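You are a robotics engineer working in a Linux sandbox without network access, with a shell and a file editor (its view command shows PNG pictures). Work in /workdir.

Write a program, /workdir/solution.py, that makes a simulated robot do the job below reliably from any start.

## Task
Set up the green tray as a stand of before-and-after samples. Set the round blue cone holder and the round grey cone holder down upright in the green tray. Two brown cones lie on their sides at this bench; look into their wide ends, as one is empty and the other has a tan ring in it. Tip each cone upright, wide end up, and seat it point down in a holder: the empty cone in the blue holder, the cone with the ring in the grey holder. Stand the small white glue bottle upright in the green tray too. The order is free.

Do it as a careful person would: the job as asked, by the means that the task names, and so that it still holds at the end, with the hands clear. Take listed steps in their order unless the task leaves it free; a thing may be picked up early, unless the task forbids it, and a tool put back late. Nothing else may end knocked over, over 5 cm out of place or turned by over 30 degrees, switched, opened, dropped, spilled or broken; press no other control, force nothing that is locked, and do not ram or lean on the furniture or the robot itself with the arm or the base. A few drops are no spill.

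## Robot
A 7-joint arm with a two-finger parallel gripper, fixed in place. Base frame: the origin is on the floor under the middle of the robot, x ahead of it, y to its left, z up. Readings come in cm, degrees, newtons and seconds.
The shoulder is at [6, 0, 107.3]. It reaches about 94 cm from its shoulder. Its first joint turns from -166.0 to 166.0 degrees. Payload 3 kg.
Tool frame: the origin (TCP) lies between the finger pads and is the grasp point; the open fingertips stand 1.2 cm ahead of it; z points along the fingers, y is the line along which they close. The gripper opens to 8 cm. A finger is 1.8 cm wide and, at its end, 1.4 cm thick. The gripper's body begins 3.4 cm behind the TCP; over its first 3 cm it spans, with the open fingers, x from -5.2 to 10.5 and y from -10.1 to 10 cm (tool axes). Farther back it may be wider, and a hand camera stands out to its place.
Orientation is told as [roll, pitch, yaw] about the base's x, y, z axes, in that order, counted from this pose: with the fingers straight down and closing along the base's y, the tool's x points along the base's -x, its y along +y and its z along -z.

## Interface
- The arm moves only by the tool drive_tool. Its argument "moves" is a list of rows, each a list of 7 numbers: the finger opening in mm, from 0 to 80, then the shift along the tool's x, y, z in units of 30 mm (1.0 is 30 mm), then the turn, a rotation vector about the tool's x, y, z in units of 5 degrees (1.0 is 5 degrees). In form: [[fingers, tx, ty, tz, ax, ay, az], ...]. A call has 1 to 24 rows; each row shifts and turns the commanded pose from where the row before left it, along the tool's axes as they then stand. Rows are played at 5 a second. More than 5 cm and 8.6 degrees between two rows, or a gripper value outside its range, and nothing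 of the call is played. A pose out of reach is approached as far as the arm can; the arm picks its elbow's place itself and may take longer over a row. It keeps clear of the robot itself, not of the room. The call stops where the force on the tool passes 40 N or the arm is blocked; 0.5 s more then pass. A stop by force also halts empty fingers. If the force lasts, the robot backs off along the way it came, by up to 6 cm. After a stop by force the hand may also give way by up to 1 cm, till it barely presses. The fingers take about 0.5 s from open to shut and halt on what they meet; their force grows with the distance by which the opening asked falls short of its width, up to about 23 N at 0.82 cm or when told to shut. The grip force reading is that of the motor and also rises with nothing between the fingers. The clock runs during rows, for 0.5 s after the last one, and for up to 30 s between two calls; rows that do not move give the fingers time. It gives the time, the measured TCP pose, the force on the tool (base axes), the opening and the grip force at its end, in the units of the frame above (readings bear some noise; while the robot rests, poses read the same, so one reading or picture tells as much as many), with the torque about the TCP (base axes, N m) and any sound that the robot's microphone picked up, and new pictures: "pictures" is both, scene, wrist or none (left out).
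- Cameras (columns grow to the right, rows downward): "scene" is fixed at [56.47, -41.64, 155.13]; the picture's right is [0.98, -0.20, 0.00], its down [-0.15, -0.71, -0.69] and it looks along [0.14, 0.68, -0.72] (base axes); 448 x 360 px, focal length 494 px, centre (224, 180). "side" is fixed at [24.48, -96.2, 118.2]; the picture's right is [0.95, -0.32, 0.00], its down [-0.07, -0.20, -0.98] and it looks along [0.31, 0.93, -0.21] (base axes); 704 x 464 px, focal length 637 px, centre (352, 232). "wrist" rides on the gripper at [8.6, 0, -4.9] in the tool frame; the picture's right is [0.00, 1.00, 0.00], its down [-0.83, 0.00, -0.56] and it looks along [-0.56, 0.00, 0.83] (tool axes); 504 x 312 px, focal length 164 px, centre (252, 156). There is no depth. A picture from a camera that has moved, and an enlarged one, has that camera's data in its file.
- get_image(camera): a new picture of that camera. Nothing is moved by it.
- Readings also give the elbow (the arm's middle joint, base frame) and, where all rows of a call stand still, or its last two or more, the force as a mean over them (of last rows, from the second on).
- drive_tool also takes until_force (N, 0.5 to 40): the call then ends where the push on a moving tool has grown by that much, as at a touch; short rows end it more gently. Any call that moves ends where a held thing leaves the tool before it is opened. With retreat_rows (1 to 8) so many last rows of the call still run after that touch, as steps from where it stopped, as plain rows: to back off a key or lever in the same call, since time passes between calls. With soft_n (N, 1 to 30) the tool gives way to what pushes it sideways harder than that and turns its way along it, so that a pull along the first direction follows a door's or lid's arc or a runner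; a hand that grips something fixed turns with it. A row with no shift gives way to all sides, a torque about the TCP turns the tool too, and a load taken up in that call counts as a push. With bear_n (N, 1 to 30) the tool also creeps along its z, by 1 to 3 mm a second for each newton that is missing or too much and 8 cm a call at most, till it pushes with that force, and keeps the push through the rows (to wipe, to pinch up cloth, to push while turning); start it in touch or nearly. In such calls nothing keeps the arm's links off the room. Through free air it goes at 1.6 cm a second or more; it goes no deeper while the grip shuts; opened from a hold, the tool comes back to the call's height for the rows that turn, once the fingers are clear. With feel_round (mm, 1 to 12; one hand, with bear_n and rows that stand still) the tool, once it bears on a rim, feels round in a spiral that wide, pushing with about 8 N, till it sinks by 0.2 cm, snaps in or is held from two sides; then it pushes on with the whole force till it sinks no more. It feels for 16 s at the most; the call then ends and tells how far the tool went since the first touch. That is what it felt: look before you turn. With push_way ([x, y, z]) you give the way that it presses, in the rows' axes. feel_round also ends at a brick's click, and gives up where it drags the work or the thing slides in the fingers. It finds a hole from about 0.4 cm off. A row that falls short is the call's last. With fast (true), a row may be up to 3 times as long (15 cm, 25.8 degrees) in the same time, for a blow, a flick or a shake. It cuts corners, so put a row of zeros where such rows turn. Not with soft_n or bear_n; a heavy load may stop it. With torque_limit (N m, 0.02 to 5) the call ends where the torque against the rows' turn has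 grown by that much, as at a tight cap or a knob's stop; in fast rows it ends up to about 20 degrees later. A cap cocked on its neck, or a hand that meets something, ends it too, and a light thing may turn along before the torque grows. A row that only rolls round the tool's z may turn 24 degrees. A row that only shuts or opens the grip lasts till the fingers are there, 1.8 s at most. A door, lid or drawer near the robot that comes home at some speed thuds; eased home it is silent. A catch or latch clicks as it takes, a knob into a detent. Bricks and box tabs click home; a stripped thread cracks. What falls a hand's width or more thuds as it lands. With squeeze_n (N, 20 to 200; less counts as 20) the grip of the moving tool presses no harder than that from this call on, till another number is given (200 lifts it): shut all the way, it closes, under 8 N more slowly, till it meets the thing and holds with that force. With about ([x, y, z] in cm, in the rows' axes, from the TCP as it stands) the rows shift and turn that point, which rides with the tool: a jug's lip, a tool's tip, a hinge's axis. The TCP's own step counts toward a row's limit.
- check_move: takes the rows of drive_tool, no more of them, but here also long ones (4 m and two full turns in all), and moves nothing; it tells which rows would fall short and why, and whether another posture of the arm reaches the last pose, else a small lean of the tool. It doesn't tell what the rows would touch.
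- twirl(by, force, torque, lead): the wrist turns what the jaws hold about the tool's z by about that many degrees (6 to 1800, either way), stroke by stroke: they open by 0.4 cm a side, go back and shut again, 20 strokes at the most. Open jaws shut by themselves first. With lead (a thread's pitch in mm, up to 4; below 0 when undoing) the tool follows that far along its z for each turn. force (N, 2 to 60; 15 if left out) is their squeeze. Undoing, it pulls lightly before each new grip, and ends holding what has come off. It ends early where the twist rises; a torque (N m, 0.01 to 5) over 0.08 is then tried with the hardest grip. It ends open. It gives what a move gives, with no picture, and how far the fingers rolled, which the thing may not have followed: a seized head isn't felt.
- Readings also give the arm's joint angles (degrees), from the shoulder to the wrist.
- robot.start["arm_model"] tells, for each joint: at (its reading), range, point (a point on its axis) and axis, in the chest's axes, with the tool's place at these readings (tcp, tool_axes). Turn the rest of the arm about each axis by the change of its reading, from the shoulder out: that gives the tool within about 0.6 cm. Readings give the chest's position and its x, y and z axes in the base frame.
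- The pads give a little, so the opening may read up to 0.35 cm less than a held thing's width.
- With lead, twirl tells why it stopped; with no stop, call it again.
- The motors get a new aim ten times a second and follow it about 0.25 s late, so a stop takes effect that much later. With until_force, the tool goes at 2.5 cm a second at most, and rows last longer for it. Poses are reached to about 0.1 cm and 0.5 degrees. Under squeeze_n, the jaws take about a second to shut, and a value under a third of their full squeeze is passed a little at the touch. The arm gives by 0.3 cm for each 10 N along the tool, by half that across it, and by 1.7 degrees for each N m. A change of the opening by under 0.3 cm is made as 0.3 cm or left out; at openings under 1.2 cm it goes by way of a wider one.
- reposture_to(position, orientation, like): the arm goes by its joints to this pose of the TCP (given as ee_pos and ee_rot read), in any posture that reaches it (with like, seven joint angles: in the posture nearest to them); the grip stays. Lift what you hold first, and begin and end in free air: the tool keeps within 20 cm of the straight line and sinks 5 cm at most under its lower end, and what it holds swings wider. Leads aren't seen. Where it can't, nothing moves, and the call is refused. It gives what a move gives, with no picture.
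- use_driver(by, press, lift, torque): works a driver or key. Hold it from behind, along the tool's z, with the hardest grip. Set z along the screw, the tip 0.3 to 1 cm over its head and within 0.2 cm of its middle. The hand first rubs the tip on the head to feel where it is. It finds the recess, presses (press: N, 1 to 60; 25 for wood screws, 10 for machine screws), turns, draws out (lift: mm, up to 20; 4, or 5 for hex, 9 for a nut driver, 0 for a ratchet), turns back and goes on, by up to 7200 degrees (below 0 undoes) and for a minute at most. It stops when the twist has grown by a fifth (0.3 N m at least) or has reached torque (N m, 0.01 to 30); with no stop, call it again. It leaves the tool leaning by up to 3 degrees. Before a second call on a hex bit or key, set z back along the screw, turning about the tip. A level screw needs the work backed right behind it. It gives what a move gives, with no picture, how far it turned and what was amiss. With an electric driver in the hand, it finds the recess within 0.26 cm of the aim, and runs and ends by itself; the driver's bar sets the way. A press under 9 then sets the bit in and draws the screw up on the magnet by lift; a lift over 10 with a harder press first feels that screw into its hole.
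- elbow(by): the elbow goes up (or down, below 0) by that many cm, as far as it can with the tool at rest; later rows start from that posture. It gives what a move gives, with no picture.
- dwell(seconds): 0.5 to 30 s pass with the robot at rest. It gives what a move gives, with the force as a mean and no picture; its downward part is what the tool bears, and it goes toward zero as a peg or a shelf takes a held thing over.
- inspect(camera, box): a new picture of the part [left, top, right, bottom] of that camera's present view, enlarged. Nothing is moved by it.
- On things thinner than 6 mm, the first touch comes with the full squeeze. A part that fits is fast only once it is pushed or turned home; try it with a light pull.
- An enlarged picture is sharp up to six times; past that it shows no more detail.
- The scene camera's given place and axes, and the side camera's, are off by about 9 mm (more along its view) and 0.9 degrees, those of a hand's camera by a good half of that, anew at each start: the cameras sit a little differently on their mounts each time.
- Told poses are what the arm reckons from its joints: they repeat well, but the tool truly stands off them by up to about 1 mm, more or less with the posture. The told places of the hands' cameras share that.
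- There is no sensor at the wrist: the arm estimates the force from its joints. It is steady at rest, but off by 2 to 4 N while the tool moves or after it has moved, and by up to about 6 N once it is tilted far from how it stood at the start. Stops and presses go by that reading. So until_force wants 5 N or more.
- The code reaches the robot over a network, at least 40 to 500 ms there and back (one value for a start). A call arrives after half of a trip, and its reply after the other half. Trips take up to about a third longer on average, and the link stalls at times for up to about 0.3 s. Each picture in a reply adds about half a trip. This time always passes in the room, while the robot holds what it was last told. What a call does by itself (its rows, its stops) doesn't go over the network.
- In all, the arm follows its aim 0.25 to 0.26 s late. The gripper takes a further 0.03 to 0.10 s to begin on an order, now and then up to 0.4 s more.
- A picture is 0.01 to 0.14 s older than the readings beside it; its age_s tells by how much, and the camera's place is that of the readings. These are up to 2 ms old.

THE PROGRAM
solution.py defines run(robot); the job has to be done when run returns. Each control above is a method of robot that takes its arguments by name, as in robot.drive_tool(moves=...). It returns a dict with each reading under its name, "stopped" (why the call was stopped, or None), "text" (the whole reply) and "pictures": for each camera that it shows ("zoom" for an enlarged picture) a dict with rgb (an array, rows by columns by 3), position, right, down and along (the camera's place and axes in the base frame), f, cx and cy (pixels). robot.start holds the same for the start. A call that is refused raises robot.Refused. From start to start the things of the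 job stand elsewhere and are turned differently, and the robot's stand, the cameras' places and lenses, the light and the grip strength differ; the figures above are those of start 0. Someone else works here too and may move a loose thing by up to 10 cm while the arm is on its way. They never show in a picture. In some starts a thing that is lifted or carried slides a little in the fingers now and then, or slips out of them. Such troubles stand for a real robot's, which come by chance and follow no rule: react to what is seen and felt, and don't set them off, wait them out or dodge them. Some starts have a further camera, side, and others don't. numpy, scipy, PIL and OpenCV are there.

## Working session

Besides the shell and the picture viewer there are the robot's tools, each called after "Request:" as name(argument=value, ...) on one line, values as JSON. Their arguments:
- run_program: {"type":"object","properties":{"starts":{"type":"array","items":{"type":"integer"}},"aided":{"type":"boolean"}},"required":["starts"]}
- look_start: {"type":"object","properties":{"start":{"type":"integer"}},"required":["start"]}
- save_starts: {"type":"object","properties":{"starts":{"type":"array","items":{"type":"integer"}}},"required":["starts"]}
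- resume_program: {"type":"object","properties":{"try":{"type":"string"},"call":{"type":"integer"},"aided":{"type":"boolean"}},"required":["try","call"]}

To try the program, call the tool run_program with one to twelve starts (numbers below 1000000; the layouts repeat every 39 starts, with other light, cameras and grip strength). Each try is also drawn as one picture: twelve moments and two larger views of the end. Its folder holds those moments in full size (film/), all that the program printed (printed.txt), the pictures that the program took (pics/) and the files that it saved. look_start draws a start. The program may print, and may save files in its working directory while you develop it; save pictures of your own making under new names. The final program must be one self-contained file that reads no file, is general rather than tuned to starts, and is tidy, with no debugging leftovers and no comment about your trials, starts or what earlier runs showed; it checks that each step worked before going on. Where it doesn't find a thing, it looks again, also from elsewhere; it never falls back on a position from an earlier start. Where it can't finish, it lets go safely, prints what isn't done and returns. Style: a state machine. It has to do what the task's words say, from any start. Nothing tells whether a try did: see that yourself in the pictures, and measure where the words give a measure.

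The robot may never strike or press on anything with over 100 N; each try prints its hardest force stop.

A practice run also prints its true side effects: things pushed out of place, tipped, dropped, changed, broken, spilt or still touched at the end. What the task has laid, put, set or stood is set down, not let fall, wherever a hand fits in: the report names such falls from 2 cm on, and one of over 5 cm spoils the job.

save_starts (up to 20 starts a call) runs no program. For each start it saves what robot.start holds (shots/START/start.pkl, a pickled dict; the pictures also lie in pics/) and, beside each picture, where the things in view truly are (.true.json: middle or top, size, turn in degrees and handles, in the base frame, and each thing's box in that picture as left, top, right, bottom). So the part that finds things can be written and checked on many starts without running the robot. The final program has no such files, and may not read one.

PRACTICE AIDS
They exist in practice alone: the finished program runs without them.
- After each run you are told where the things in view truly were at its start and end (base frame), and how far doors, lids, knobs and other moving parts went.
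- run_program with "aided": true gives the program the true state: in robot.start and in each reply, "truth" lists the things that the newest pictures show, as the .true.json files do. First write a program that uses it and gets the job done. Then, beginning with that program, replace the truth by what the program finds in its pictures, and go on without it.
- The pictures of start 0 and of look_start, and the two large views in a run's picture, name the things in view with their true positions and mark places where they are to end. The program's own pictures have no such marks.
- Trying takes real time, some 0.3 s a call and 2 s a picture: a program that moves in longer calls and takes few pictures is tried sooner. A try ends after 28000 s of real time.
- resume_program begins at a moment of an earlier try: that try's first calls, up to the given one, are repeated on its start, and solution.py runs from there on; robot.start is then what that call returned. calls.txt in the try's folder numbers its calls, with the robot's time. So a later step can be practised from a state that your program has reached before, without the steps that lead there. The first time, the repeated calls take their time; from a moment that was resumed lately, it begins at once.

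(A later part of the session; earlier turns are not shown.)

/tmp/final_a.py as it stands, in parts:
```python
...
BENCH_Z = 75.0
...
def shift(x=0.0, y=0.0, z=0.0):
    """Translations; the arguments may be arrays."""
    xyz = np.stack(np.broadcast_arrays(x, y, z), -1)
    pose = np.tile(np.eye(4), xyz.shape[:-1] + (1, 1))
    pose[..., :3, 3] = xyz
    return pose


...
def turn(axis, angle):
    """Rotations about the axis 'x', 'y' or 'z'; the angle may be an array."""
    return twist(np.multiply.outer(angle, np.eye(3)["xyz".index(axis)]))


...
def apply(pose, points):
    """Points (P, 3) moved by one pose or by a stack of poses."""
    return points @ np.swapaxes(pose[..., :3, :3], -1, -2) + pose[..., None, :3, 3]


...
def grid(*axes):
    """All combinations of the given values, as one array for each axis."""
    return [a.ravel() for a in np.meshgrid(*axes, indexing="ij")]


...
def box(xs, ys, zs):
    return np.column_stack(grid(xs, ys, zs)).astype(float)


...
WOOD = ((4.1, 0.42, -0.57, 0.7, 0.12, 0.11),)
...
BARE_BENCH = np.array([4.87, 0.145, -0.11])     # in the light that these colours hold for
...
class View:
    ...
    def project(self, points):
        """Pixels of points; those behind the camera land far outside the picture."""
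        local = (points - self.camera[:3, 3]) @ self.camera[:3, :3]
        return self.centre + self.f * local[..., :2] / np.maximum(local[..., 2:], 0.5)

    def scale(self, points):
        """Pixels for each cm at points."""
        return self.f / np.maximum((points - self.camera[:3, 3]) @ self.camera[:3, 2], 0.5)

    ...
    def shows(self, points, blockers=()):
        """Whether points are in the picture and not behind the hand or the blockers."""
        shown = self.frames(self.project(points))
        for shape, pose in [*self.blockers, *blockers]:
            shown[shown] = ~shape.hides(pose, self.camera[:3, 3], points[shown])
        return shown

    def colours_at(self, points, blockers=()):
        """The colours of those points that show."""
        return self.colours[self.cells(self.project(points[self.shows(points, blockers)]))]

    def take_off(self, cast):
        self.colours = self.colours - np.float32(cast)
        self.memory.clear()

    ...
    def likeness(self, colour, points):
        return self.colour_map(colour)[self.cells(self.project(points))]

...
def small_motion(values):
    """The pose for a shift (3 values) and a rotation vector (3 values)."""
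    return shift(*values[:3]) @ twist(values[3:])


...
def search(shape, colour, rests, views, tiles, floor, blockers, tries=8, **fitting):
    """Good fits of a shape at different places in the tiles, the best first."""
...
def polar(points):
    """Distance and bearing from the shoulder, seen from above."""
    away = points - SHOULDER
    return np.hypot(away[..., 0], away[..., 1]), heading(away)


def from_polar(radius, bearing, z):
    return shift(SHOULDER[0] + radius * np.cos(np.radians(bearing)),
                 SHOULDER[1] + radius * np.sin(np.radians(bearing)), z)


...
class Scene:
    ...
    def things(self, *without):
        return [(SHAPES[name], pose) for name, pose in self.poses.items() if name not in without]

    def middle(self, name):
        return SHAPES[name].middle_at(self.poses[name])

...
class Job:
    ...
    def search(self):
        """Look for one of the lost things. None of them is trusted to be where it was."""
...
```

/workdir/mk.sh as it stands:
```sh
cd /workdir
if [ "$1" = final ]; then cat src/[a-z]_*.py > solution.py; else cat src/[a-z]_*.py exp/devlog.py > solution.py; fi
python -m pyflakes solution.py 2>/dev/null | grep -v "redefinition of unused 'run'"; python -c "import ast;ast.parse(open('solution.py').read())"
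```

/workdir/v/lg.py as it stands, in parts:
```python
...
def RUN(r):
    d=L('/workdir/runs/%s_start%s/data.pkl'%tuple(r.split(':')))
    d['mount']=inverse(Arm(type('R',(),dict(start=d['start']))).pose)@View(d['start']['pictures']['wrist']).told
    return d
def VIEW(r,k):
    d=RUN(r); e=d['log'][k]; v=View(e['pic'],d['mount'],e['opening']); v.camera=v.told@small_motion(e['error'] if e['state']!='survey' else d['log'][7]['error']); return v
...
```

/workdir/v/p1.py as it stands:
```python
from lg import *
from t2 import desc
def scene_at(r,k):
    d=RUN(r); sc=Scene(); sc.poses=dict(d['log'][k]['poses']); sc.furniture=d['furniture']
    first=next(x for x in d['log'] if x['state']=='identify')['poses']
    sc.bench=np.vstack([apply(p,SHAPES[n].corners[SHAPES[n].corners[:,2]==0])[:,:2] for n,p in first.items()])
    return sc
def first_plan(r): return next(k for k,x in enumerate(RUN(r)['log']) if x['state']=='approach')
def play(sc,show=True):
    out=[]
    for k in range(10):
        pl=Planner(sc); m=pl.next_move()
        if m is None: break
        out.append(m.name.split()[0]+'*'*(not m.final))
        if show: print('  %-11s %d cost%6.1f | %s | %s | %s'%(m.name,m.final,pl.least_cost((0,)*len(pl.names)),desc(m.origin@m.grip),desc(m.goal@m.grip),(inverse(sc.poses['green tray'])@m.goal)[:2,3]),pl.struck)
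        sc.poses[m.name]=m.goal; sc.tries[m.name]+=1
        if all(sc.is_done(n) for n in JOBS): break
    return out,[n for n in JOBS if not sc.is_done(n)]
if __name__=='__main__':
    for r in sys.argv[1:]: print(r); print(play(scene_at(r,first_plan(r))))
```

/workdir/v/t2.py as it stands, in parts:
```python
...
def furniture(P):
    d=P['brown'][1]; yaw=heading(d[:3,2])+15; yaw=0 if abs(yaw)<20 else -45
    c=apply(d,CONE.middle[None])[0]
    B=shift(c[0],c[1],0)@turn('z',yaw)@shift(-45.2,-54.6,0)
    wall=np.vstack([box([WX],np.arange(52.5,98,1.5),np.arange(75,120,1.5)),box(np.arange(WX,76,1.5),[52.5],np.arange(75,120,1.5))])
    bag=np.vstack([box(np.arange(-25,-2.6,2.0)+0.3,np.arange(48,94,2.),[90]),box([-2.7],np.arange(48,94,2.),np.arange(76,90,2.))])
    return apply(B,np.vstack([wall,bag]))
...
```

Request:
run_program(starts=[372,373,374,375,376,377,378,379,380,381,382,383])

```text
start 372: the program ran to its end; ended at 259 s after 127 calls; force stops 0; side effects: none; picture: runs/047_start372/film.png
truly, at the start (base frame, cm): cone holder middle [37.3, 79.0, 77.6], turned -19.0 degrees; green packing tray top [13.0, 71.0, 75.4], turned 0.0 degrees; cone holder middle [33.0, 61.0, 77.6], turned 0.0 degrees; brown cone middle [45.2, 59.6, 76.8], turned 75.0 degrees; blue cone holder top [37.3, 79.0, 75.5], turned -19.0 degrees; finished cone middle [7.6, 63.7, 77.2], turned 175.0 degrees; grey cone holder top [33.0, 61.0, 75.5], turned 0.0 degrees; glue bottle middle [48.6, 75.1, 80.4], turned -53.0 degrees
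truly, at the end (base frame, cm): cone holder middle [13.1, 63.0, 78.0], turned -37.0 degrees; green packing tray top [13.0, 71.0, 75.4], turned 0.0 degrees; cone holder middle [7.3, 79.3, 78.0], turned 30.0 degrees; brown cone middle [13.1, 63.0, 80.8], turned 143.0 degrees; blue cone holder top [13.1, 63.0, 75.9], turned -37.0 degrees; finished cone middle [7.3, 79.3, 80.8], turned -150.0 degrees; grey cone holder top [7.3, 79.3, 75.9], turned 30.0 degrees; glue bottle middle [12.9, 71.1, 80.8], turned 10.0 degrees; green packing tray middle [13.0, 71.0, 77.5], turned 0.0 degrees; black backpack middle [-14.2, 79.6, 82.5], turned 0.0 degrees; tied cable coil middle [4.0, 96.5, 75.8], turned -60.0 degrees; marker pen middle [-2.5, 109.2, 115.4], turned -4.0 degrees; orange box middle [10.0, 110.7, 117.0], turned 6.0 degrees; blue label box middle [19.5, 111.5, 115.9], turned 6.0 degrees; drill feed lever middle [-35.3, 73.7, 111.5], turned to -0.0 degrees (shut 0.0, open 75.0); marker pen middle [32.5, 108.8, 115.4], turned 3.0 degrees
truly, parts that move: drill feed lever turns from 0 (shut) to 75 (open) degrees: -0 at the start, -0 to -0 on the way, -0 at the end
The stand of samples is set up.

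start 373: the program ran to its end; ended at 252 s after 139 calls; force stops 0; side effects: none; picture: runs/047_start373/film.png
truly, at the start (base frame, cm): cone holder middle [43.3, 68.8, 77.6], turned -42.0 degrees; green packing tray top [13.0, 66.0, 75.4], turned 0.0 degrees; cone holder middle [33.0, 56.0, 77.6], turned 0.0 degrees; brown cone middle [45.2, 54.6, 76.8], turned 75.0 degrees; blue cone holder top [43.3, 68.8, 75.5], turned -42.0 degrees; finished cone middle [7.6, 58.7, 77.2], turned 175.0 degrees; grey cone holder top [33.0, 56.0, 75.5], turned 0.0 degrees; glue bottle middle [66.1, 53.8, 80.4], turned 0.0 degrees; green packing tray middle [13.0, 66.0, 77.5], turned 0.0 degrees
truly, at the end (base frame, cm): cone holder middle [13.1, 57.7, 78.0], turned -33.0 degrees; green packing tray top [13.0, 66.0, 75.4], turned 0.0 degrees; cone holder middle [12.9, 74.0, 78.0], turned 85.0 degrees; brown cone middle [13.1, 57.7, 80.8], turned 147.0 degrees; blue cone holder top [13.1, 57.7, 75.9], turned -33.0 degrees; finished cone middle [12.9, 74.0, 80.8], turned 145.0 degrees; grey cone holder top [12.9, 74.0, 75.9], turned 85.0 degrees; glue bottle middle [18.7, 66.0, 80.8], turned 38.0 degrees; green packing tray middle [13.0, 66.0, 77.5], turned 0.0 degrees; black backpack middle [-14.2, 74.6, 82.5], turned 0.0 degrees; tied cable coil middle [4.0, 91.5, 75.8], turned -60.0 degrees
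The stand of samples is set up.

start 374: the program ran to its end; ended at 272 s after 146 calls; force stops 0; side effects: none; picture: runs/047_start374/film.png
truly, at the start (base frame, cm): cone holder middle [92.7, 27.2, 77.6], turned -61.0 degrees; green packing tray top [55.9, 37.5, 75.4], turned -45.0 degrees; cone holder middle [78.1, 30.2, 77.6], turned -38.0 degrees; brown cone middle [70.6, 6.6, 76.8], turned 30.0 degrees; blue cone holder top [92.7, 27.2, 75.5], turned -61.0 degrees; finished cone middle [46.9, 36.1, 77.2], turned 130.0 degrees; grey cone holder top [78.1, 30.2, 75.5], turned -38.0 degrees; glue bottle middle [89.8, 7.1, 80.4], turned -112.0 degrees; green packing tray middle [55.9, 37.5, 77.5], turned -45.0 degrees
truly, at the end (base frame, cm): cone holder middle [61.5, 43.2, 78.0], turned -21.0 degrees; green packing tray top [55.9, 37.5, 75.4], turned -45.0 degrees; cone holder middle [54.2, 27.7, 78.0], turned -30.0 degrees; brown cone middle [61.5, 43.2, 80.8], turned 99.0 degrees; blue cone holder top [61.5, 43.2, 75.9], turned -21.0 degrees; finished cone middle [54.2, 27.7, 80.8], turned -150.0 degrees; grey cone holder top [54.2, 27.7, 75.9], turned -30.0 degrees; glue bottle middle [55.9, 37.5, 80.8], turned 122.0 degrees; green packing tray middle [55.9, 37.5, 77.5], turned -45.0 degrees; black backpack middle [42.7, 62.8, 82.5], turned -45.0 degrees; tied cable coil middle [67.5, 61.9, 75.8], turned -105.0 degrees; blue label box middle [89.1, 61.5, 115.9], turned -39.0 degrees; marker pen middle [96.4, 50.4, 115.4], turned -42.0 degrees
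The stand of samples is set up.

start 375: the program ran to its end; ended at 288 s after 159 calls; force stops 0; side effects: none; picture: runs/047_start375/film.png
truly, at the start (base frame, cm): cone holder middle [85.7, 39.1, 77.6], turned 151.0 degrees; green packing tray top [55.8, 37.5, 75.4], turned -45.0 degrees; cone holder middle [62.9, 16.3, 77.6], turned -45.0 degrees; brown cone middle [70.6, 6.7, 76.8], turned 30.0 degrees; blue cone holder top [85.7, 39.1, 75.5], turned 151.0 degrees; finished cone middle [46.9, 36.2, 77.2], turned 130.0 degrees; grey cone holder top [62.9, 16.3, 75.5], turned -45.0 degrees; glue bottle middle [92.5, -0.5, 80.4], turned -104.0 degrees; green packing tray middle [55.8, 37.5, 77.5], turned -45.0 degrees; black backpack middle [42.7, 62.8, 82.5], turned -45.0 degrees; backpack strap middle [26.4, 42.3, 67.6]
truly, at the end (base frame, cm): cone holder middle [49.8, 31.5, 78.0], turned -29.0 degrees; green packing tray top [55.9, 37.5, 75.4], turned -45.0 degrees; cone holder middle [57.6, 47.1, 78.0], turned -151.0 degrees; brown cone middle [49.8, 31.5, 80.8], turned 91.0 degrees; blue cone holder top [49.8, 31.5, 75.9], turned -29.0 degrees; finished cone middle [57.6, 47.1, 80.8], turned 149.0 degrees; grey cone holder top [57.6, 47.1, 75.9], turned -151.0 degrees; glue bottle middle [92.5, -0.5, 80.4], turned -104.0 degrees; tan ring middle [93.4, -10.6, 77.5], turned -162.0 degrees; tan ring middle [92.3, -12.3, 77.1], turned -119.0 degrees; tan ring middle [90.6, -14.8, 75.8], turned 124.0 degrees; tan ring middle [97.2, -7.4, 77.3], turned 146.0 degrees; tan ring middle [97.7, -7.3, 75.8], turned -107.0 degrees; tan ring middle [101.9, -2.8, 78.4], turned 155.0 degrees; tan ring middle [104.2, -1.5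, 81.0], turned 56.0 degrees
truly, parts that move: drill feed lever turns from 0 (shut) to 75 (open) degrees: -0 at the start, -0 to -0 on the way, -0 at the end
Not in place: glue bottle

start 376: the program ran to its end; ended at 329 s after 151 calls; force stops 0; side effects: none; picture: runs/047_start376/film.png
truly, at the start (base frame, cm): cone holder middle [45.1, 67.9, 77.6], turned 115.0 degrees; green packing tray top [13.0, 66.0, 75.4], turned 0.0 degrees; cone holder middle [33.0, 56.0, 77.6], turned 0.0 degrees; brown cone middle [45.2, 54.6, 76.8], turned 75.0 degrees; blue cone holder top [45.1, 67.9, 75.5], turned 115.0 degrees; finished cone middle [7.6, 58.7, 77.2], turned 175.0 degrees; grey cone holder top [33.0, 56.0, 75.5], turned 0.0 degrees; glue bottle middle [66.2, 61.4, 80.4], turned 86.0 degrees
truly, at the end (base frame, cm): cone holder middle [12.9, 57.9, 78.0], turned 146.0 degrees; green packing tray top [13.0, 66.0, 75.4], turned 0.0 degrees; cone holder middle [12.8, 74.2, 78.0], turned 28.0 degrees; brown cone middle [12.9, 57.9, 80.8], turned 147.0 degrees; blue cone holder top [12.9, 57.9, 75.9], turned 146.0 degrees; finished cone middle [12.8, 74.2, 80.8], turned 148.0 degrees; grey cone holder top [12.8, 74.2, 75.9], turned 28.0 degrees; glue bottle middle [12.9, 66.0, 80.8], turned -110.0 degrees; green packing tray middle [13.0, 66.0, 77.5], turned 0.0 degrees; black backpack middle [-14.2, 74.6, 82.5], turned 0.0 degrees; tied cable coil middle [4.0, 91.5, 75.8], turned -60.0 degrees; marker pen middle [-2.5, 104.2, 115.4], turned -4.0 degrees; orange box middle [10.0, 105.7, 117.0], turned 6.0 degrees; blue label box middle [19.5, 106.5, 115.9], turned 6.0 degrees; drill feed lever middle [-35.3, 68.7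, 111.5], turned to -0.0 degrees (shut 0.0, open 75.0)
truly, parts that move: drill feed lever turns from 0 (shut) to 75 (open) degrees: -0 at the start, -0 to -0 on the way, -0 at the end
The stand of samples is set up.

start 377: the program ran to its end; ended at 199 s after 111 calls; force stops 0; side effects: none; picture: runs/047_start377/film.png
truly, at the start (base frame, cm): cone holder middle [91.2, 24.2, 77.6], turned 126.0 degrees; green packing tray top [59.4, 41.0, 75.4], turned -45.0 degrees; cone holder middle [66.5, 19.8, 77.6], turned -45.0 degrees; brown cone middle [74.2, 10.2, 76.8], turned 30.0 degrees; blue cone holder top [91.2, 24.2, 75.5], turned 126.0 degrees; finished cone middle [50.4, 39.7, 77.2], turned 130.0 degrees; grey cone holder top [66.5, 19.8, 75.5], turned -45.0 degrees; glue bottle middle [91.0, 9.0, 80.4], turned 175.0 degrees
truly, at the end (base frame, cm): cone holder middle [99.0, 30.4, 77.6], turned 122.0 degrees; green packing tray top [59.4, 41.0, 75.4], turned -45.0 degrees; cone holder middle [65.0, 46.8, 78.0], turned 36.0 degrees; brown cone middle [74.2, 10.2, 76.8], turned 30.0 degrees; blue cone holder top [99.0, 30.4, 75.5], turned 122.0 degrees; finished cone middle [65.0, 46.8, 80.8], turned 96.0 degrees; grey cone holder top [65.0, 46.8, 75.9], turned 36.0 degrees; glue bottle middle [59.4, 41.2, 80.8], turned -140.0 degrees; tan ring middle [95.9, -8.8, 77.1], turned -119.0 degrees; tan ring middle [97.0, -7.1, 77.5], turned -162.0 degrees; tan ring middle [94.1, -11.3, 75.8], turned 124.0 degrees; tan ring middle [100.8, -3.9, 77.3], turned 146.0 degrees
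truly, parts that move: drill feed lever turns from 0 (shut) to 75 (open) degrees: -0 at the start, -0 to -0 on the way, -0 at the end
Not in place: blue holder, empty cone

start 378: the program ran to its end; ended at 232 s after 128 calls; force stops 0; side effects: none; picture: runs/047_start378/film.png
truly, at the start (base frame, cm): cone holder middle [75.6, 45.4, 77.6], turned 27.0 degrees; green packing tray top [53.3, 35.1, 75.4], turned 136.0 degrees; cone holder middle [62.9, 16.3, 77.6], turned -45.0 degrees; brown cone middle [70.6, 6.7, 76.8], turned 30.0 degrees; blue cone holder top [75.6, 45.4, 75.5], turned 27.0 degrees; finished cone middle [62.3, 36.6, 77.2], turned -49.0 degrees; grey cone holder top [62.9, 16.3, 75.5], turned -45.0 degrees; glue bottle middle [82.9, -6.3, 80.4], turned 79.0 degrees
truly, at the end (base frame, cm): cone holder middle [58.9, 41.1, 78.0], turned -133.0 degrees; green packing tray top [53.3, 35.1, 75.4], turned 136.0 degrees; cone holder middle [51.6, 25.3, 78.0], turned -90.0 degrees; brown cone middle [58.9, 41.1, 80.8], turned -13.0 degrees; blue cone holder top [58.9, 41.1, 75.9], turned -133.0 degrees; finished cone middle [51.6, 25.3, 80.8], turned -150.0 degrees; glue bottle middle [53.2, 35.1, 80.8], turned 28.0 degrees; green packing tray middle [53.3, 35.1, 77.5], turned 136.0 degrees; black backpack middle [42.7, 62.8, 82.5], turned -45.0 degrees; tied cable coil middle [67.5, 61.9, 75.8], turned -105.0 degrees; marker pen middle [71.9, 75.5, 115.4], turned -49.0 degrees; orange box middle [81.8, 67.7, 117.0], turned -39.0 degrees
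The stand of samples is set up.

start 379: the program ran to its end; ended at 235 s after 129 calls; force stops 0; side effects: none; picture: runs/047_start379/film.png
truly, at the start (base frame, cm): cone holder middle [40.6, 72.5, 77.6], turned 31.0 degrees; green packing tray top [13.0, 66.0, 75.4], turned 0.0 degrees; cone holder middle [33.3, 59.5, 77.6], turned 91.0 degrees; brown cone middle [45.2, 54.6, 76.8], turned 75.0 degrees; blue cone holder top [40.6, 72.5, 75.5], turned 31.0 degrees; finished cone middle [7.6, 58.7, 77.2], turned 175.0 degrees; grey cone holder top [33.3, 59.5, 75.5], turned 91.0 degrees; glue bottle middle [56.1, 64.8, 80.4], turned 16.0 degrees; tan ring middle [74.6, 53.6, 75.8], turned 169.0 degrees; tan ring middle [74.0, 56.6, 77.1], turned -74.0 degrees; tan ring middle [73.6, 58.5, 77.5], turned -117.0 degrees
truly, at the end (base frame, cm): cone holder middle [13.0, 58.0, 78.0], turned 21.0 degrees; green packing tray top [13.0, 66.0, 75.4], turned 0.0 degrees; cone holder middle [18.5, 73.9, 78.0], turned 17.0 degrees; brown cone middle [13.0, 58.0, 80.8], turned 141.0 degrees; finished cone middle [18.5, 73.9, 80.8], turned 137.0 degrees; grey cone holder top [18.5, 73.9, 75.9], turned 17.0 degrees; glue bottle middle [13.2, 66.0, 80.8], turned 69.0 degrees; green packing tray middle [13.0, 66.0, 77.5], turned 0.0 degrees; black backpack middle [-14.2, 74.6, 82.5], turned 0.0 degrees; tied cable coil middle [4.0, 91.5, 75.8], turned -60.0 degrees; marker pen middle [-2.5, 104.2, 115.4], turned -4.0 degrees; orange box middle [10.0, 105.7, 117.0], turned 6.0 degrees; blue label box middle [19.5, 106.5, 115.9], turned 6.0 degrees; drill feed lever middle [-35.3, 68.7, 111.5], turned to -0.0 degrees (shut 0.0, open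 75.0)
truly, parts that move: drill feed lever turns from 0 (shut) to 75 (open) degrees: -0 at the start, -0 to -0 on the way, -0 at the end
The stand of samples is set up.

start 380: the program ran to its end; ended at 285 s after 154 calls; force stops 0; side effects: none; picture: runs/047_start380/film.png
truly, at the start (base frame, cm): cone holder middle [34.8, 86.0, 77.6], turned 43.0 degrees; green packing tray top [13.0, 71.0, 75.4], turned 0.0 degrees; cone holder middle [33.0, 61.0, 77.6], turned 0.0 degrees; brown cone middle [45.2, 59.6, 76.8], turned 75.0 degrees; blue cone holder top [34.8, 86.0, 75.5], turned 43.0 degrees; finished cone middle [7.6, 63.7, 77.2], turned 175.0 degrees; grey cone holder top [33.0, 61.0, 75.5], turned 0.0 degrees; glue bottle middle [48.8, 75.5, 80.4], turned -158.0 degrees; green packing tray middle [13.0, 71.0, 77.5], turned 0.0 degrees; backpack strap middle [-11.2, 53.6, 67.6]
truly, at the end (base frame, cm): cone holder middle [12.8, 62.4, 78.0], turned 10.0 degrees; green packing tray top [13.0, 71.0, 75.4], turned 0.0 degrees; cone holder middle [7.4, 79.2, 78.0], turned -106.0 degrees; brown cone middle [12.8, 62.4, 80.8], turned 130.0 degrees; blue cone holder top [12.8, 62.4, 75.9], turned 10.0 degrees; finished cone middle [7.4, 79.2, 80.8], turned -166.0 degrees; grey cone holder top [7.4, 79.2, 75.9], turned -106.0 degrees; glue bottle middle [13.0, 71.1, 80.8], turned -125.0 degrees; green packing tray middle [13.0, 71.0, 77.5], turned 0.0 degrees; black backpack middle [-14.2, 79.6, 82.5], turned 0.0 degrees; tied cable coil middle [4.0, 96.5, 75.8], turned -60.0 degrees; orange box middle [10.0, 110.7, 117.0], turned 6.0 degrees; marker pen middle [-2.5, 109.2, 115.4], turned -4.0 degrees; blue label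 box middle [19.5, 111.5, 115.9], turned 6.0 degrees; marker pen middle [32.5, 108.8, 115.4], turned 3.0 degrees
The stand of samples is set up.

start 381: the program ran to its end; ended at 235 s after 127 calls; force stops 0; side effects: none; picture: runs/047_start381/film.png
truly, at the start (base frame, cm): cone holder middle [92.2, 17.0, 77.6], turned 1.0 degrees; green packing tray top [56.6, 38.5, 75.4], turned -47.0 degrees; cone holder middle [74.0, 23.8, 77.6], turned 136.0 degrees; brown cone middle [70.6, 6.7, 76.8], turned 30.0 degrees; blue cone holder top [92.2, 17.0, 75.5], turned 1.0 degrees; finished cone middle [47.5, 37.4, 77.2], turned 128.0 degrees; grey cone holder top [74.0, 23.8, 75.5], turned 136.0 degrees; glue bottle middle [80.2, -4.2, 80.4], turned 55.0 degrees
truly, at the end (base frame, cm): cone holder middle [60.3, 34.1, 78.0], turned 157.0 degrees; green packing tray top [56.6, 38.5, 75.4], turned -47.0 degrees; cone holder middle [58.7, 48.3, 78.0], turned 158.0 degrees; brown cone middle [60.3, 34.1, 80.8], turned 97.0 degrees; blue cone holder top [60.3, 34.1, 75.9], turned 157.0 degrees; finished cone middle [58.7, 48.3, 80.8], turned 158.0 degrees; grey cone holder top [58.7, 48.3, 75.9], turned 158.0 degrees; glue bottle middle [50.6, 32.9, 80.8], turned -9.0 degrees; green packing tray middle [56.6, 38.5, 77.5], turned -47.0 degrees; black backpack middle [42.7, 62.8, 82.5], turned -45.0 degrees; orange box middle [81.8, 67.7, 117.0], turned -39.0 degrees; marker pen middle [71.9, 75.5, 115.4], turned -49.0 degrees; tied cable coil middle [67.5, 61.9, 75.8], turned -105.0 degrees; blue label box middle [89.1, 61.6, 115.9], turned -39.0 degrees; marker pen middle [96.4, 50.5, 115.4], turned -42.0 degrees; drill feed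 lever middle [23.6, 73.5, 111.5], turned to -0.0 degrees (shut 0.0, open 75.0)
truly, parts that move: drill feed lever turns from 0 (shut) to 75 (open) degrees: -0 at the start, -0 to -0 on the way, -0 at the end
The stand of samples is set up.

start 382: the program ran to its end; ended at 261 s after 135 calls; force stops 0; side effects: none; picture: runs/047_start382/film.png
truly, at the start (base frame, cm): cone holder middle [89.4, 35.1, 77.6], turned 83.0 degrees; green packing tray top [55.9, 37.5, 75.4], turned -45.0 degrees; cone holder middle [62.9, 16.3, 77.6], turned -45.0 degrees; brown cone middle [70.6, 6.6, 76.8], turned 30.0 degrees; blue cone holder top [89.4, 35.1, 75.5], turned 83.0 degrees; finished cone middle [46.9, 36.1, 77.2], turned 130.0 degrees; grey cone holder top [62.9, 16.3, 75.5], turned -45.0 degrees; glue bottle middle [99.4, 5.8, 80.4], turned -50.0 degrees; green packing tray middle [55.9, 37.5, 77.5], turned -45.0 degrees
truly, at the end (base frame, cm): cone holder middle [61.8, 43.4, 78.0], turned 96.0 degrees; green packing tray top [55.9, 37.5, 75.4], turned -45.0 degrees; cone holder middle [54.1, 27.8, 78.0], turned -90.0 degrees; brown cone middle [61.8, 43.4, 80.8], turned 96.0 degrees; blue cone holder top [61.8, 43.4, 75.9], turned 96.0 degrees; finished cone middle [54.1, 27.8, 80.8], turned -150.0 degrees; grey cone holder top [54.1, 27.8, 75.9], turned -90.0 degrees; glue bottle middle [99.4, 5.8, 80.4], turned -50.0 degrees; tan ring middle [93.4, -10.7, 77.5], turned -162.0 degrees; tan ring middle [92.3, -12.3, 77.1], turned -119.0 degrees; tan ring middle [90.6, -14.9, 75.8], turned 124.0 degrees
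Not in place: glue bottle

start 383: the program ran to its end; ended at 243 s after 130 calls; force stops 0; side effects: none; picture: runs/047_start383/film.png
truly, at the start (base frame, cm): cone holder middle [40.6, 77.6, 77.6], turned -122.0 degrees; green packing tray top [13.0, 66.0, 75.4], turned 0.0 degrees; cone holder middle [33.0, 56.0, 77.6], turned 0.0 degrees; brown cone middle [45.2, 54.6, 76.8], turned 75.0 degrees; blue cone holder top [40.6, 77.6, 75.5], turned -122.0 degrees; finished cone middle [7.6, 58.7, 77.2], turned 175.0 degrees; grey cone holder top [33.0, 56.0, 75.5], turned 0.0 degrees; glue bottle middle [52.5, 70.9, 80.4], turned -157.0 degrees; green packing tray middle [13.0, 66.0, 77.5], turned 0.0 degrees
truly, at the end (base frame, cm): cone holder middle [13.2, 58.0, 78.0], turned -87.0 degrees; green packing tray top [13.0, 66.0, 75.4], turned 0.0 degrees; cone holder middle [13.1, 74.0, 78.0], turned 85.0 degrees; brown cone middle [13.2, 58.0, 80.8], turned 153.0 degrees; blue cone holder top [13.2, 58.0, 75.9], turned -87.0 degrees; finished cone middle [13.1, 74.0, 80.8], turned 145.0 degrees; grey cone holder top [13.1, 74.0, 75.9], turned 85.0 degrees; glue bottle middle [13.1, 66.0, 80.8], turned -79.0 degrees; green packing tray middle [13.0, 66.0, 77.5], turned 0.0 degrees; black backpack middle [-14.2, 74.6, 82.5], turned 0.0 degrees; tied cable coil middle [4.0, 91.5, 75.8], turned -60.0 degrees; orange box middle [10.0, 105.7, 117.0], turned 6.0 degrees; marker pen middle [-2.5, 104.2, 115.4], turned -4.0 degrees; blue label box middle [19.5, 106.5, 115.9], turned 6.0 degrees; marker pen middle [32.5, 103.8, 115.4], turned 3.0 degrees
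truly, parts that move: drill feed lever turns from 0 (shut) to 75 (open) degrees: -0 at the start, -0 to -0 on the way, -0 at the end
The stand of samples is set up.
```

```bash
cd /workdir && bash mk.sh && ls runs | grep -E "start(24|63|102|141|219|336|22|25|61|64|334|337)$"
```

```text
009_start61
009_start63
009_start64
017_start22
017_start24
017_start25
018_start24
018_start25
022_start219
033_start334
038_start336
038_start337
039_start337
```

Request:
run_program(starts=[375,377])

```text
start 375: the program ran to its end; ended at 244 s after 134 calls; force stops 0; side effects: none; picture: runs/048_start375/film.png
truly, at the start (base frame, cm): cone holder middle [85.7, 39.1, 77.6], turned 151.0 degrees; green packing tray top [55.8, 37.5, 75.4], turned -45.0 degrees; cone holder middle [62.9, 16.3, 77.6], turned -45.0 degrees; brown cone middle [70.6, 6.7, 76.8], turned 30.0 degrees; blue cone holder top [85.7, 39.1, 75.5], turned 151.0 degrees; finished cone middle [46.9, 36.2, 77.2], turned 130.0 degrees; grey cone holder top [62.9, 16.3, 75.5], turned -45.0 degrees; glue bottle middle [92.5, -0.5, 80.4], turned -104.0 degrees; green packing tray middle [55.8, 37.5, 77.5], turned -45.0 degrees; black backpack middle [42.7, 62.8, 82.5], turned -45.0 degrees; backpack strap middle [26.4, 42.3, 67.6]
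truly, at the end (base frame, cm): cone holder middle [50.0, 31.7, 78.0], turned 32.0 degrees; green packing tray top [55.8, 37.5, 75.4], turned -45.0 degrees; cone holder middle [57.7, 47.0, 78.0], turned -146.0 degrees; brown cone middle [50.0, 31.7, 80.8], turned 92.0 degrees; blue cone holder top [50.0, 31.7, 75.9], turned 32.0 degrees; finished cone middle [57.7, 47.0, 80.8], turned 154.0 degrees; grey cone holder top [57.7, 47.0, 75.9], turned -146.0 degrees; glue bottle middle [92.5, -0.5, 80.4], turned -104.0 degrees; tan ring middle [93.4, -10.6, 77.5], turned -162.0 degrees; tan ring middle [92.3, -12.3, 77.1], turned -119.0 degrees; tan ring middle [90.6, -14.8, 75.8], turned 124.0 degrees; tan ring middle [97.2, -7.4, 77.3], turned 146.0 degrees; tan ring middle [97.7, -7.3, 75.8], turned -107.0 degrees; tan ring middle [101.9, -2.8, 78.4], turned 155.0 degrees; tan ring middle [104.2, -1.5, 81.0], turned 56.0 degrees
truly, parts that move: drill feed lever turns from 0 (shut) to 75 (open) degrees: -0 at the start, -0 to -0 on the way, -0 at the end
Not in place: glue bottle

start 377: the program ran to its end; ended at 233 s after 130 calls; force stops 0; side effects: none; picture: runs/048_start377/film.png
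truly, at the start (base frame, cm): cone holder middle [91.2, 24.2, 77.6], turned 126.0 degrees; green packing tray top [59.4, 41.0, 75.4], turned -45.0 degrees; cone holder middle [66.5, 19.8, 77.6], turned -45.0 degrees; brown cone middle [74.2, 10.2, 76.8], turned 30.0 degrees; blue cone holder top [91.2, 24.2, 75.5], turned 126.0 degrees; finished cone middle [50.4, 39.7, 77.2], turned 130.0 degrees; grey cone holder top [66.5, 19.8, 75.5], turned -45.0 degrees; glue bottle middle [91.0, 9.0, 80.4], turned 175.0 degrees
truly, at the end (base frame, cm): cone holder middle [53.6, 35.4, 78.0], turned 163.0 degrees; green packing tray top [59.4, 41.0, 75.4], turned -45.0 degrees; cone holder middle [65.2, 47.0, 78.0], turned 38.0 degrees; brown cone middle [53.6, 35.4, 80.8], turned 103.0 degrees; blue cone holder top [53.6, 35.4, 75.9], turned 163.0 degrees; finished cone middle [65.2, 47.0, 80.8], turned 98.0 degrees; grey cone holder top [65.2, 47.0, 75.9], turned 38.0 degrees; glue bottle middle [59.3, 41.2, 80.8], turned -144.0 degrees; green packing tray middle [59.4, 41.0, 77.5], turned -45.0 degrees; black backpack middle [46.3, 66.3, 82.5], turned -45.0 degrees; tied cable coil middle [71.1, 65.4, 75.8], turned -105.0 degrees; orange box middle [85.3, 71.2, 117.0], turned -39.0 degrees; marker pen middle [75.4, 79.0, 115.4], turned -49.0 degrees; blue label box middle [92.6, 65.1, 115.9], turned -39.0 degrees; marker pen middle [99.9, 54.0, 115.4], turned -42.0 degrees
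truly, parts that move: drill feed lever turns from 0 (shut) to 75 (open) degrees: -0 at the start, -0 to -0 on the way, -0 at the end
The stand of samples is set up.
```

```bash
cd /workdir && export OMP_NUM_THREADS=1 OPENBLAS_NUM_THREADS=1 && grep -E "plan  |MOVED|GONE|tow|blue holder \[" runs/048_start377/dev.txt | cut -c1-170; cat > v/k5.py <<'EOF'
from p1 import *
# wall model against the true wall (x = 68.8 in the bench frame), for all logged runs
import glob,os,re
rows=[]
for f in sorted(glob.glob('/workdir/runs/04[048]_start*/data.pkl')+glob.glob('/workdir/runs/038_start*/data.pkl')):
    r=':'.join(re.search(r'(\d+)_start(\d+)',f).groups())
    try: sc=scene_at(r,first_plan(r))
    except Exception as e: continue
    c=sc.middle('empty cone'); rot=45. if polar(c)[1]<25 else 0.
    l=(sc.furniture-c)@turn('z',rot)[:3,:3].T+[45.2,54.6,0]; l=l[(l[:,0]>55)&(sc.furniture[:,2]<76)]
    b=(sc.middle('glue bottle')-c)@turn('z',rot)[:3,:3].T+[45.2,54.6,0]
    print(r,rot,'bottle',b[:2].round(1),'r%.1f'%polar(sc.middle('glue bottle'))[0],[float(round(l[(l[:,1]>=y)&(l[:,1]<y+3),0].min(initial=99),1)) for y in range(54,84,3)])
EOF
cd v; python k5.py
```

```text
      blue holder [91.21 24.17 77.6 ] 
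      blue holder [91.19 24.15 77.6 ] 
plan     -> APPROACH t=64 cpu=4.3 pic=9 M223/233 grey holder final=1 | r63.6 a18 z78.7 tilt0 to117 | r75.5 a38 z79.1 tilt0 to-180
plan     -> APPROACH t=94 cpu=2.5 pic=14 M223/233 ring cone final=1 | r63.9 a41 z79.8 tilt34 to137 | r74.3 a38 z85.8 tilt48 to0
plan     -> APPROACH t=128 cpu=2.0 pic=19 M223/233 glue bottle final=1 | r85.0 a6 z79.6 tilt36 to-10 | r66.9 a38 z80.0 tilt36 to0
plan     -> APPROACH t=162 cpu=0.9 pic=24 M223/233 blue holder final=1 | r88.4 a16 z79.1 tilt34 to3 | r59.0 a37 z79.5 tilt34 to15
plan     -> APPROACH t=198 cpu=0.2 pic=29 M223/233 empty cone final=1 | r70.1 a5 z79.4 tilt45 to93 | r57.9 a37 z85.9 tilt32 to2
plan     -> REVIEW   t=226 cpu=0.0 pic=34 M223/233 
      blue holder [53.42 35.35 78.  ] 
plan     -> LEAVE    t=232 cpu=0.0 pic=36 M223/233 
040:348 0.0 bottle [58.3 68.5] r86.2 [70.0, 70.0, 70.0, 70.0, 68.5, 68.5, 68.5, 68.5, 68.5, 68.5]
040:349 0.0 bottle [60.8 71. ] r89.8 [68.4, 68.4, 68.4, 68.4, 68.4, 68.4, 68.4, 68.4, 68.4, 68.4]
040:350 0.0 bottle [61.8 62.4] r83.7 [69.9, 68.4, 68.4, 68.4, 68.4, 68.4, 68.4, 68.4, 68.4, 68.4]
040:351 45.0 bottle [61.8 74.3] r90.6 [68.0, 66.9, 66.9, 66.9, 66.9, 66.9, 66.9, 66.9, 69.0, 70.1]
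040:352 0.0 bottle [50.5 74. ] r90.8 [68.5, 68.5, 68.5, 68.5, 68.5, 68.5, 68.5, 68.5, 68.5, 99.0]
040:353 0.0 bottle [48.7 64.4] r77.3 [68.5, 68.5, 68.5, 68.5, 68.5, 68.5, 68.5, 68.5, 68.5, 68.5]
040:354 45.0 bottle [58.1 74.3] r88.4 [67.8, 67.8, 67.8, 67.8, 67.8, 67.8, 67.8, 67.8, 68.9, 72.1]
040:355 45.0 bottle [62.9 72.7] r90.2 [67.9, 67.9, 67.9, 67.9, 66.8, 67.9, 67.9, 67.9, 67.9, 70.0]
040:356 45.0 bottle [60.6 56.8] r84.1 [69.0, 66.9, 66.9, 68.0, 66.9, 68.0, 70.1, 99.0, 99.0, 99.0]
040:357 0.0 bottle [63.8 51. ] r77.1 [68.5, 68.5, 68.5, 68.5, 68.5, 68.5, 68.5, 68.5, 68.5, 68.5]
040:358 0.0 bottle [65.5 65.3] r88.3 [68.6, 68.6, 68.6, 74.6, 74.6, 71.6, 70.1, 68.6, 68.6, 68.6]
040:359 45.0 bottle [62.1 60.8] r81.0 [70.0, 67.9, 67.9, 67.9, 67.9, 67.9, 67.9, 67.9, 69.0, 72.2]
044:360 45.0 bottle [55.2 53.8] r71.1 [67.9, 67.9, 67.9, 67.9, 66.9, 67.9, 67.9, 67.9, 69.0, 72.2]
044:361 0.0 bottle [56.1 67.5] r88.1 [68.5, 68.5, 68.5, 68.5, 68.5, 68.5, 68.5, 68.5, 68.5, 99.0]
044:362 0.0 bottle [56.4 74.6] r90.0 [68.6, 68.6, 68.6, 68.6, 68.6, 68.6, 68.6, 68.6, 68.6, 68.6]
044:363 0.0 bottle [58.3 52.7] r74.3 [68.4, 68.4, 68.4, 68.4, 68.4, 68.4, 68.4, 68.4, 68.4, 68.4]
044:364 0.0 bottle [57.4 61. ] r79.8 [68.6, 68.6, 68.6, 68.6, 68.6, 68.6, 68.6, 68.6, 68.6, 68.6]
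044:365 0.0 bottle [57.2 52.1] r73.1 [68.4, 68.4, 68.4, 68.4, 68.4, 68.4, 68.4, 68.4, 68.4, 68.4]
044:366 45.0 bottle [61.1 58.8] r78.8 [70.0, 67.9, 67.9, 67.9, 66.8, 66.8, 67.9, 67.9, 67.9, 70.0]
044:367 0.0 bottle [56.9 61.2] r79.7 [68.5, 68.5, 68.5, 68.5, 68.5, 68.5, 68.5, 68.5, 68.5, 68.5]
044:368 0.0 bottle [51.3 74.1] r86.9 [69.9, 68.4, 68.4, 68.4, 68.4, 68.4, 68.4, 68.4, 68.4, 68.4]
044:369 0.0 bottle [55.9 58.1] r76.6 [68.6, 68.6, 68.6, 68.6, 68.6, 68.6, 68.6, 68.6, 68.6, 68.6]
044:370 0.0 bottle [58.2 66.6] r88.7 [68.4, 68.4, 68.4, 68.4, 68.4, 68.4, 68.4, 68.4, 68.4, 99.0]
044:371 0.0 bottle [58.6 72. ] r89.2 [68.4, 68.4, 68.4, 68.4, 68.4, 68.4, 68.4, 68.4, 68.4, 68.4]
048:375 45.0 bottle [65.8 65. ] r86.4 [68.0, 66.9, 66.9, 66.9, 69.0, 66.9, 66.9, 66.9, 66.9, 70.1]
048:377 45.0 bottle [58.1 65.6] r85.5 [66.9, 66.9, 66.9, 66.9, 66.9, 66.9, 67.9, 71.1, 99.0, 99.0]
```

```bash
cd /workdir && export OMP_NUM_THREADS=1 OPENBLAS_NUM_THREADS=1 && cat > v/k6.py <<'EOF'
from p1 import *
def survey_views(r):
    d=RUN(r); k=max(i for i,x in enumerate(d['log']) if x['state']=='survey')
    vs=[VIEW(r,i) for i in range(k+1)]; sc=scene_at(r,first_plan(r))
    b=polar(sc.middle('green tray'))[1]
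    pts=from_polar(*grid(np.arange(60.0, 90.0, 2.0), b - np.arange(15.0, 32.0)), BENCH_Z)[:, :3, 3]
    cast=np.median(np.vstack([v.colours_at(pts) for v in vs[:3]]),axis=0)-BARE_BENCH
    for v in vs: v.camera=v.told@small_motion(d['log'][k+1]['error']); v.take_off(cast)
    sc.poses=dict(d['log'][k+1]['poses'])
    return sc,vs
def bench_frame(r):
    sc=scene_at(r,first_plan(r)); c=sc.middle('empty cone'); rot=45. if polar(c)[1]<25 else 0.
    return shift(c[0],c[1])@turn('z',-rot)@shift(-45.2,-54.6)
if __name__=='__main__':
    ims=[]
    for r in sys.argv[1:]:
        sc,vs=survey_views(r); B=bench_frame(r)
        X,Y=np.meshgrid(np.arange(50,85,0.25),np.arange(100,40,-0.25)); P=apply(B,np.stack([X.ravel(),Y.ravel(),np.full(X.size,75.5)],1))
        shown=np.array([v.shows(P,sc.things()) for v in vs]); alike=np.array([v.likeness(WOOD,P)>0.02 for v in vs])
        t=(shown.sum(0)>1)&(alike|~shown).all(0)
        im=np.zeros((X.size,3),np.uint8); im[:,0]=35*shown.sum(0); im[t,2]=255; im[t,1]=160; im=im.reshape(X.shape+(3,))
        im[::4,int((68.8-50)*4)]=(0,255,0)
        ims.append(cv2.resize(im,None,fx=1.8,fy=1.8,interpolation=0))
    cv2.imwrite('a.png',np.vstack([np.hstack(ims[:5]),np.hstack(ims[5:])]))
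EOF
cd v; python k6.py 040:348 040:358 040:350 044:361 044:370 048:375 048:377 046:70 040:351 040:356
```

```text
(no output)
```

View /workdir/v/a.png

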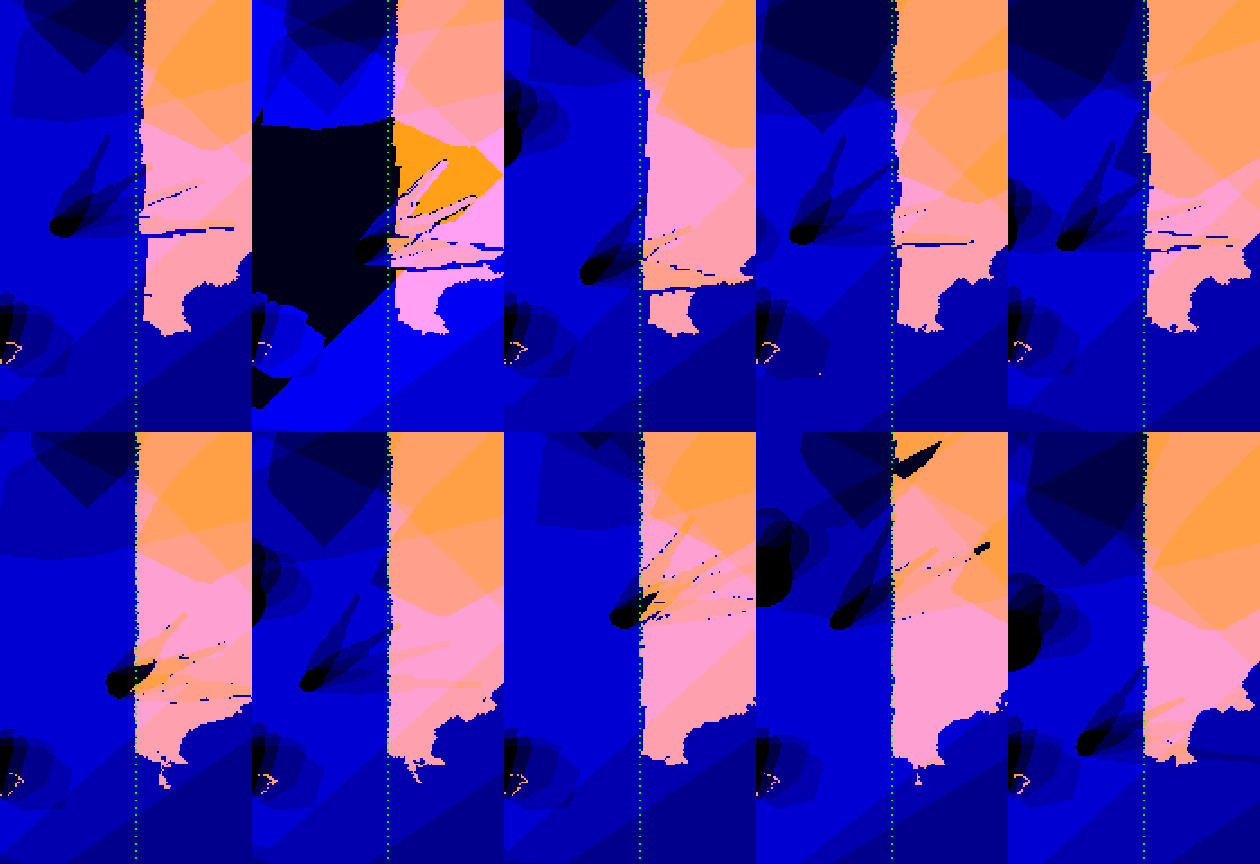

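```bash
cd /workdir && export OMP_NUM_THREADS=1 OPENBLAS_NUM_THREADS=1 && cat > v/k4.py <<'EOF'
from k6 import *
ims=[]
for r in sys.argv[1:]:
    d=RUN(r); B=bench_frame(r); o=apply(B,np.array([[69.,66.,75.]]))[0]
    ks=[i for i in range(len(d['log'])) if VIEW(r,i).shows(o[None])[0]]
    ks=[max([k for k in ks if k>7],key=lambda i:VIEW(r,i).scale(o)),min([k for k in ks if k<7],key=lambda i:VIEW(r,i).scale(o))]; col=[]
    for k in ks:
        v=VIEW(r,k); s=3 if k>7 else 6; im=cv2.resize(v.rgb[:,:,::-1],None,fx=s,fy=s,interpolation=cv2.INTER_CUBIC); im=(255*(im/255.)**0.6).astype(np.uint8)
        for x,c in ((68,(255,0,0)),(69,(0,255,0)),(70,(0,0,255)),(71,(0,255,255))):
            for p in v.project(apply(B,box([x],np.arange(54,84,2.),[75.]))): cv2.circle(im,tuple(((p+.5)*s).astype(int)),2,c,-1)
        c=(v.project(o[None])[0]*s).astype(int); h=160; im=cv2.copyMakeBorder(im,h,h,h,h,0); col.append(im[c[1]:c[1]+2*h,c[0]:c[0]+2*h])
    ims.append(np.vstack(col))
cv2.imwrite('a.png',np.hstack(ims))
EOF
cd v; python k4.py 040:348 040:350 044:370 048:377
```

```text
(no output)
```

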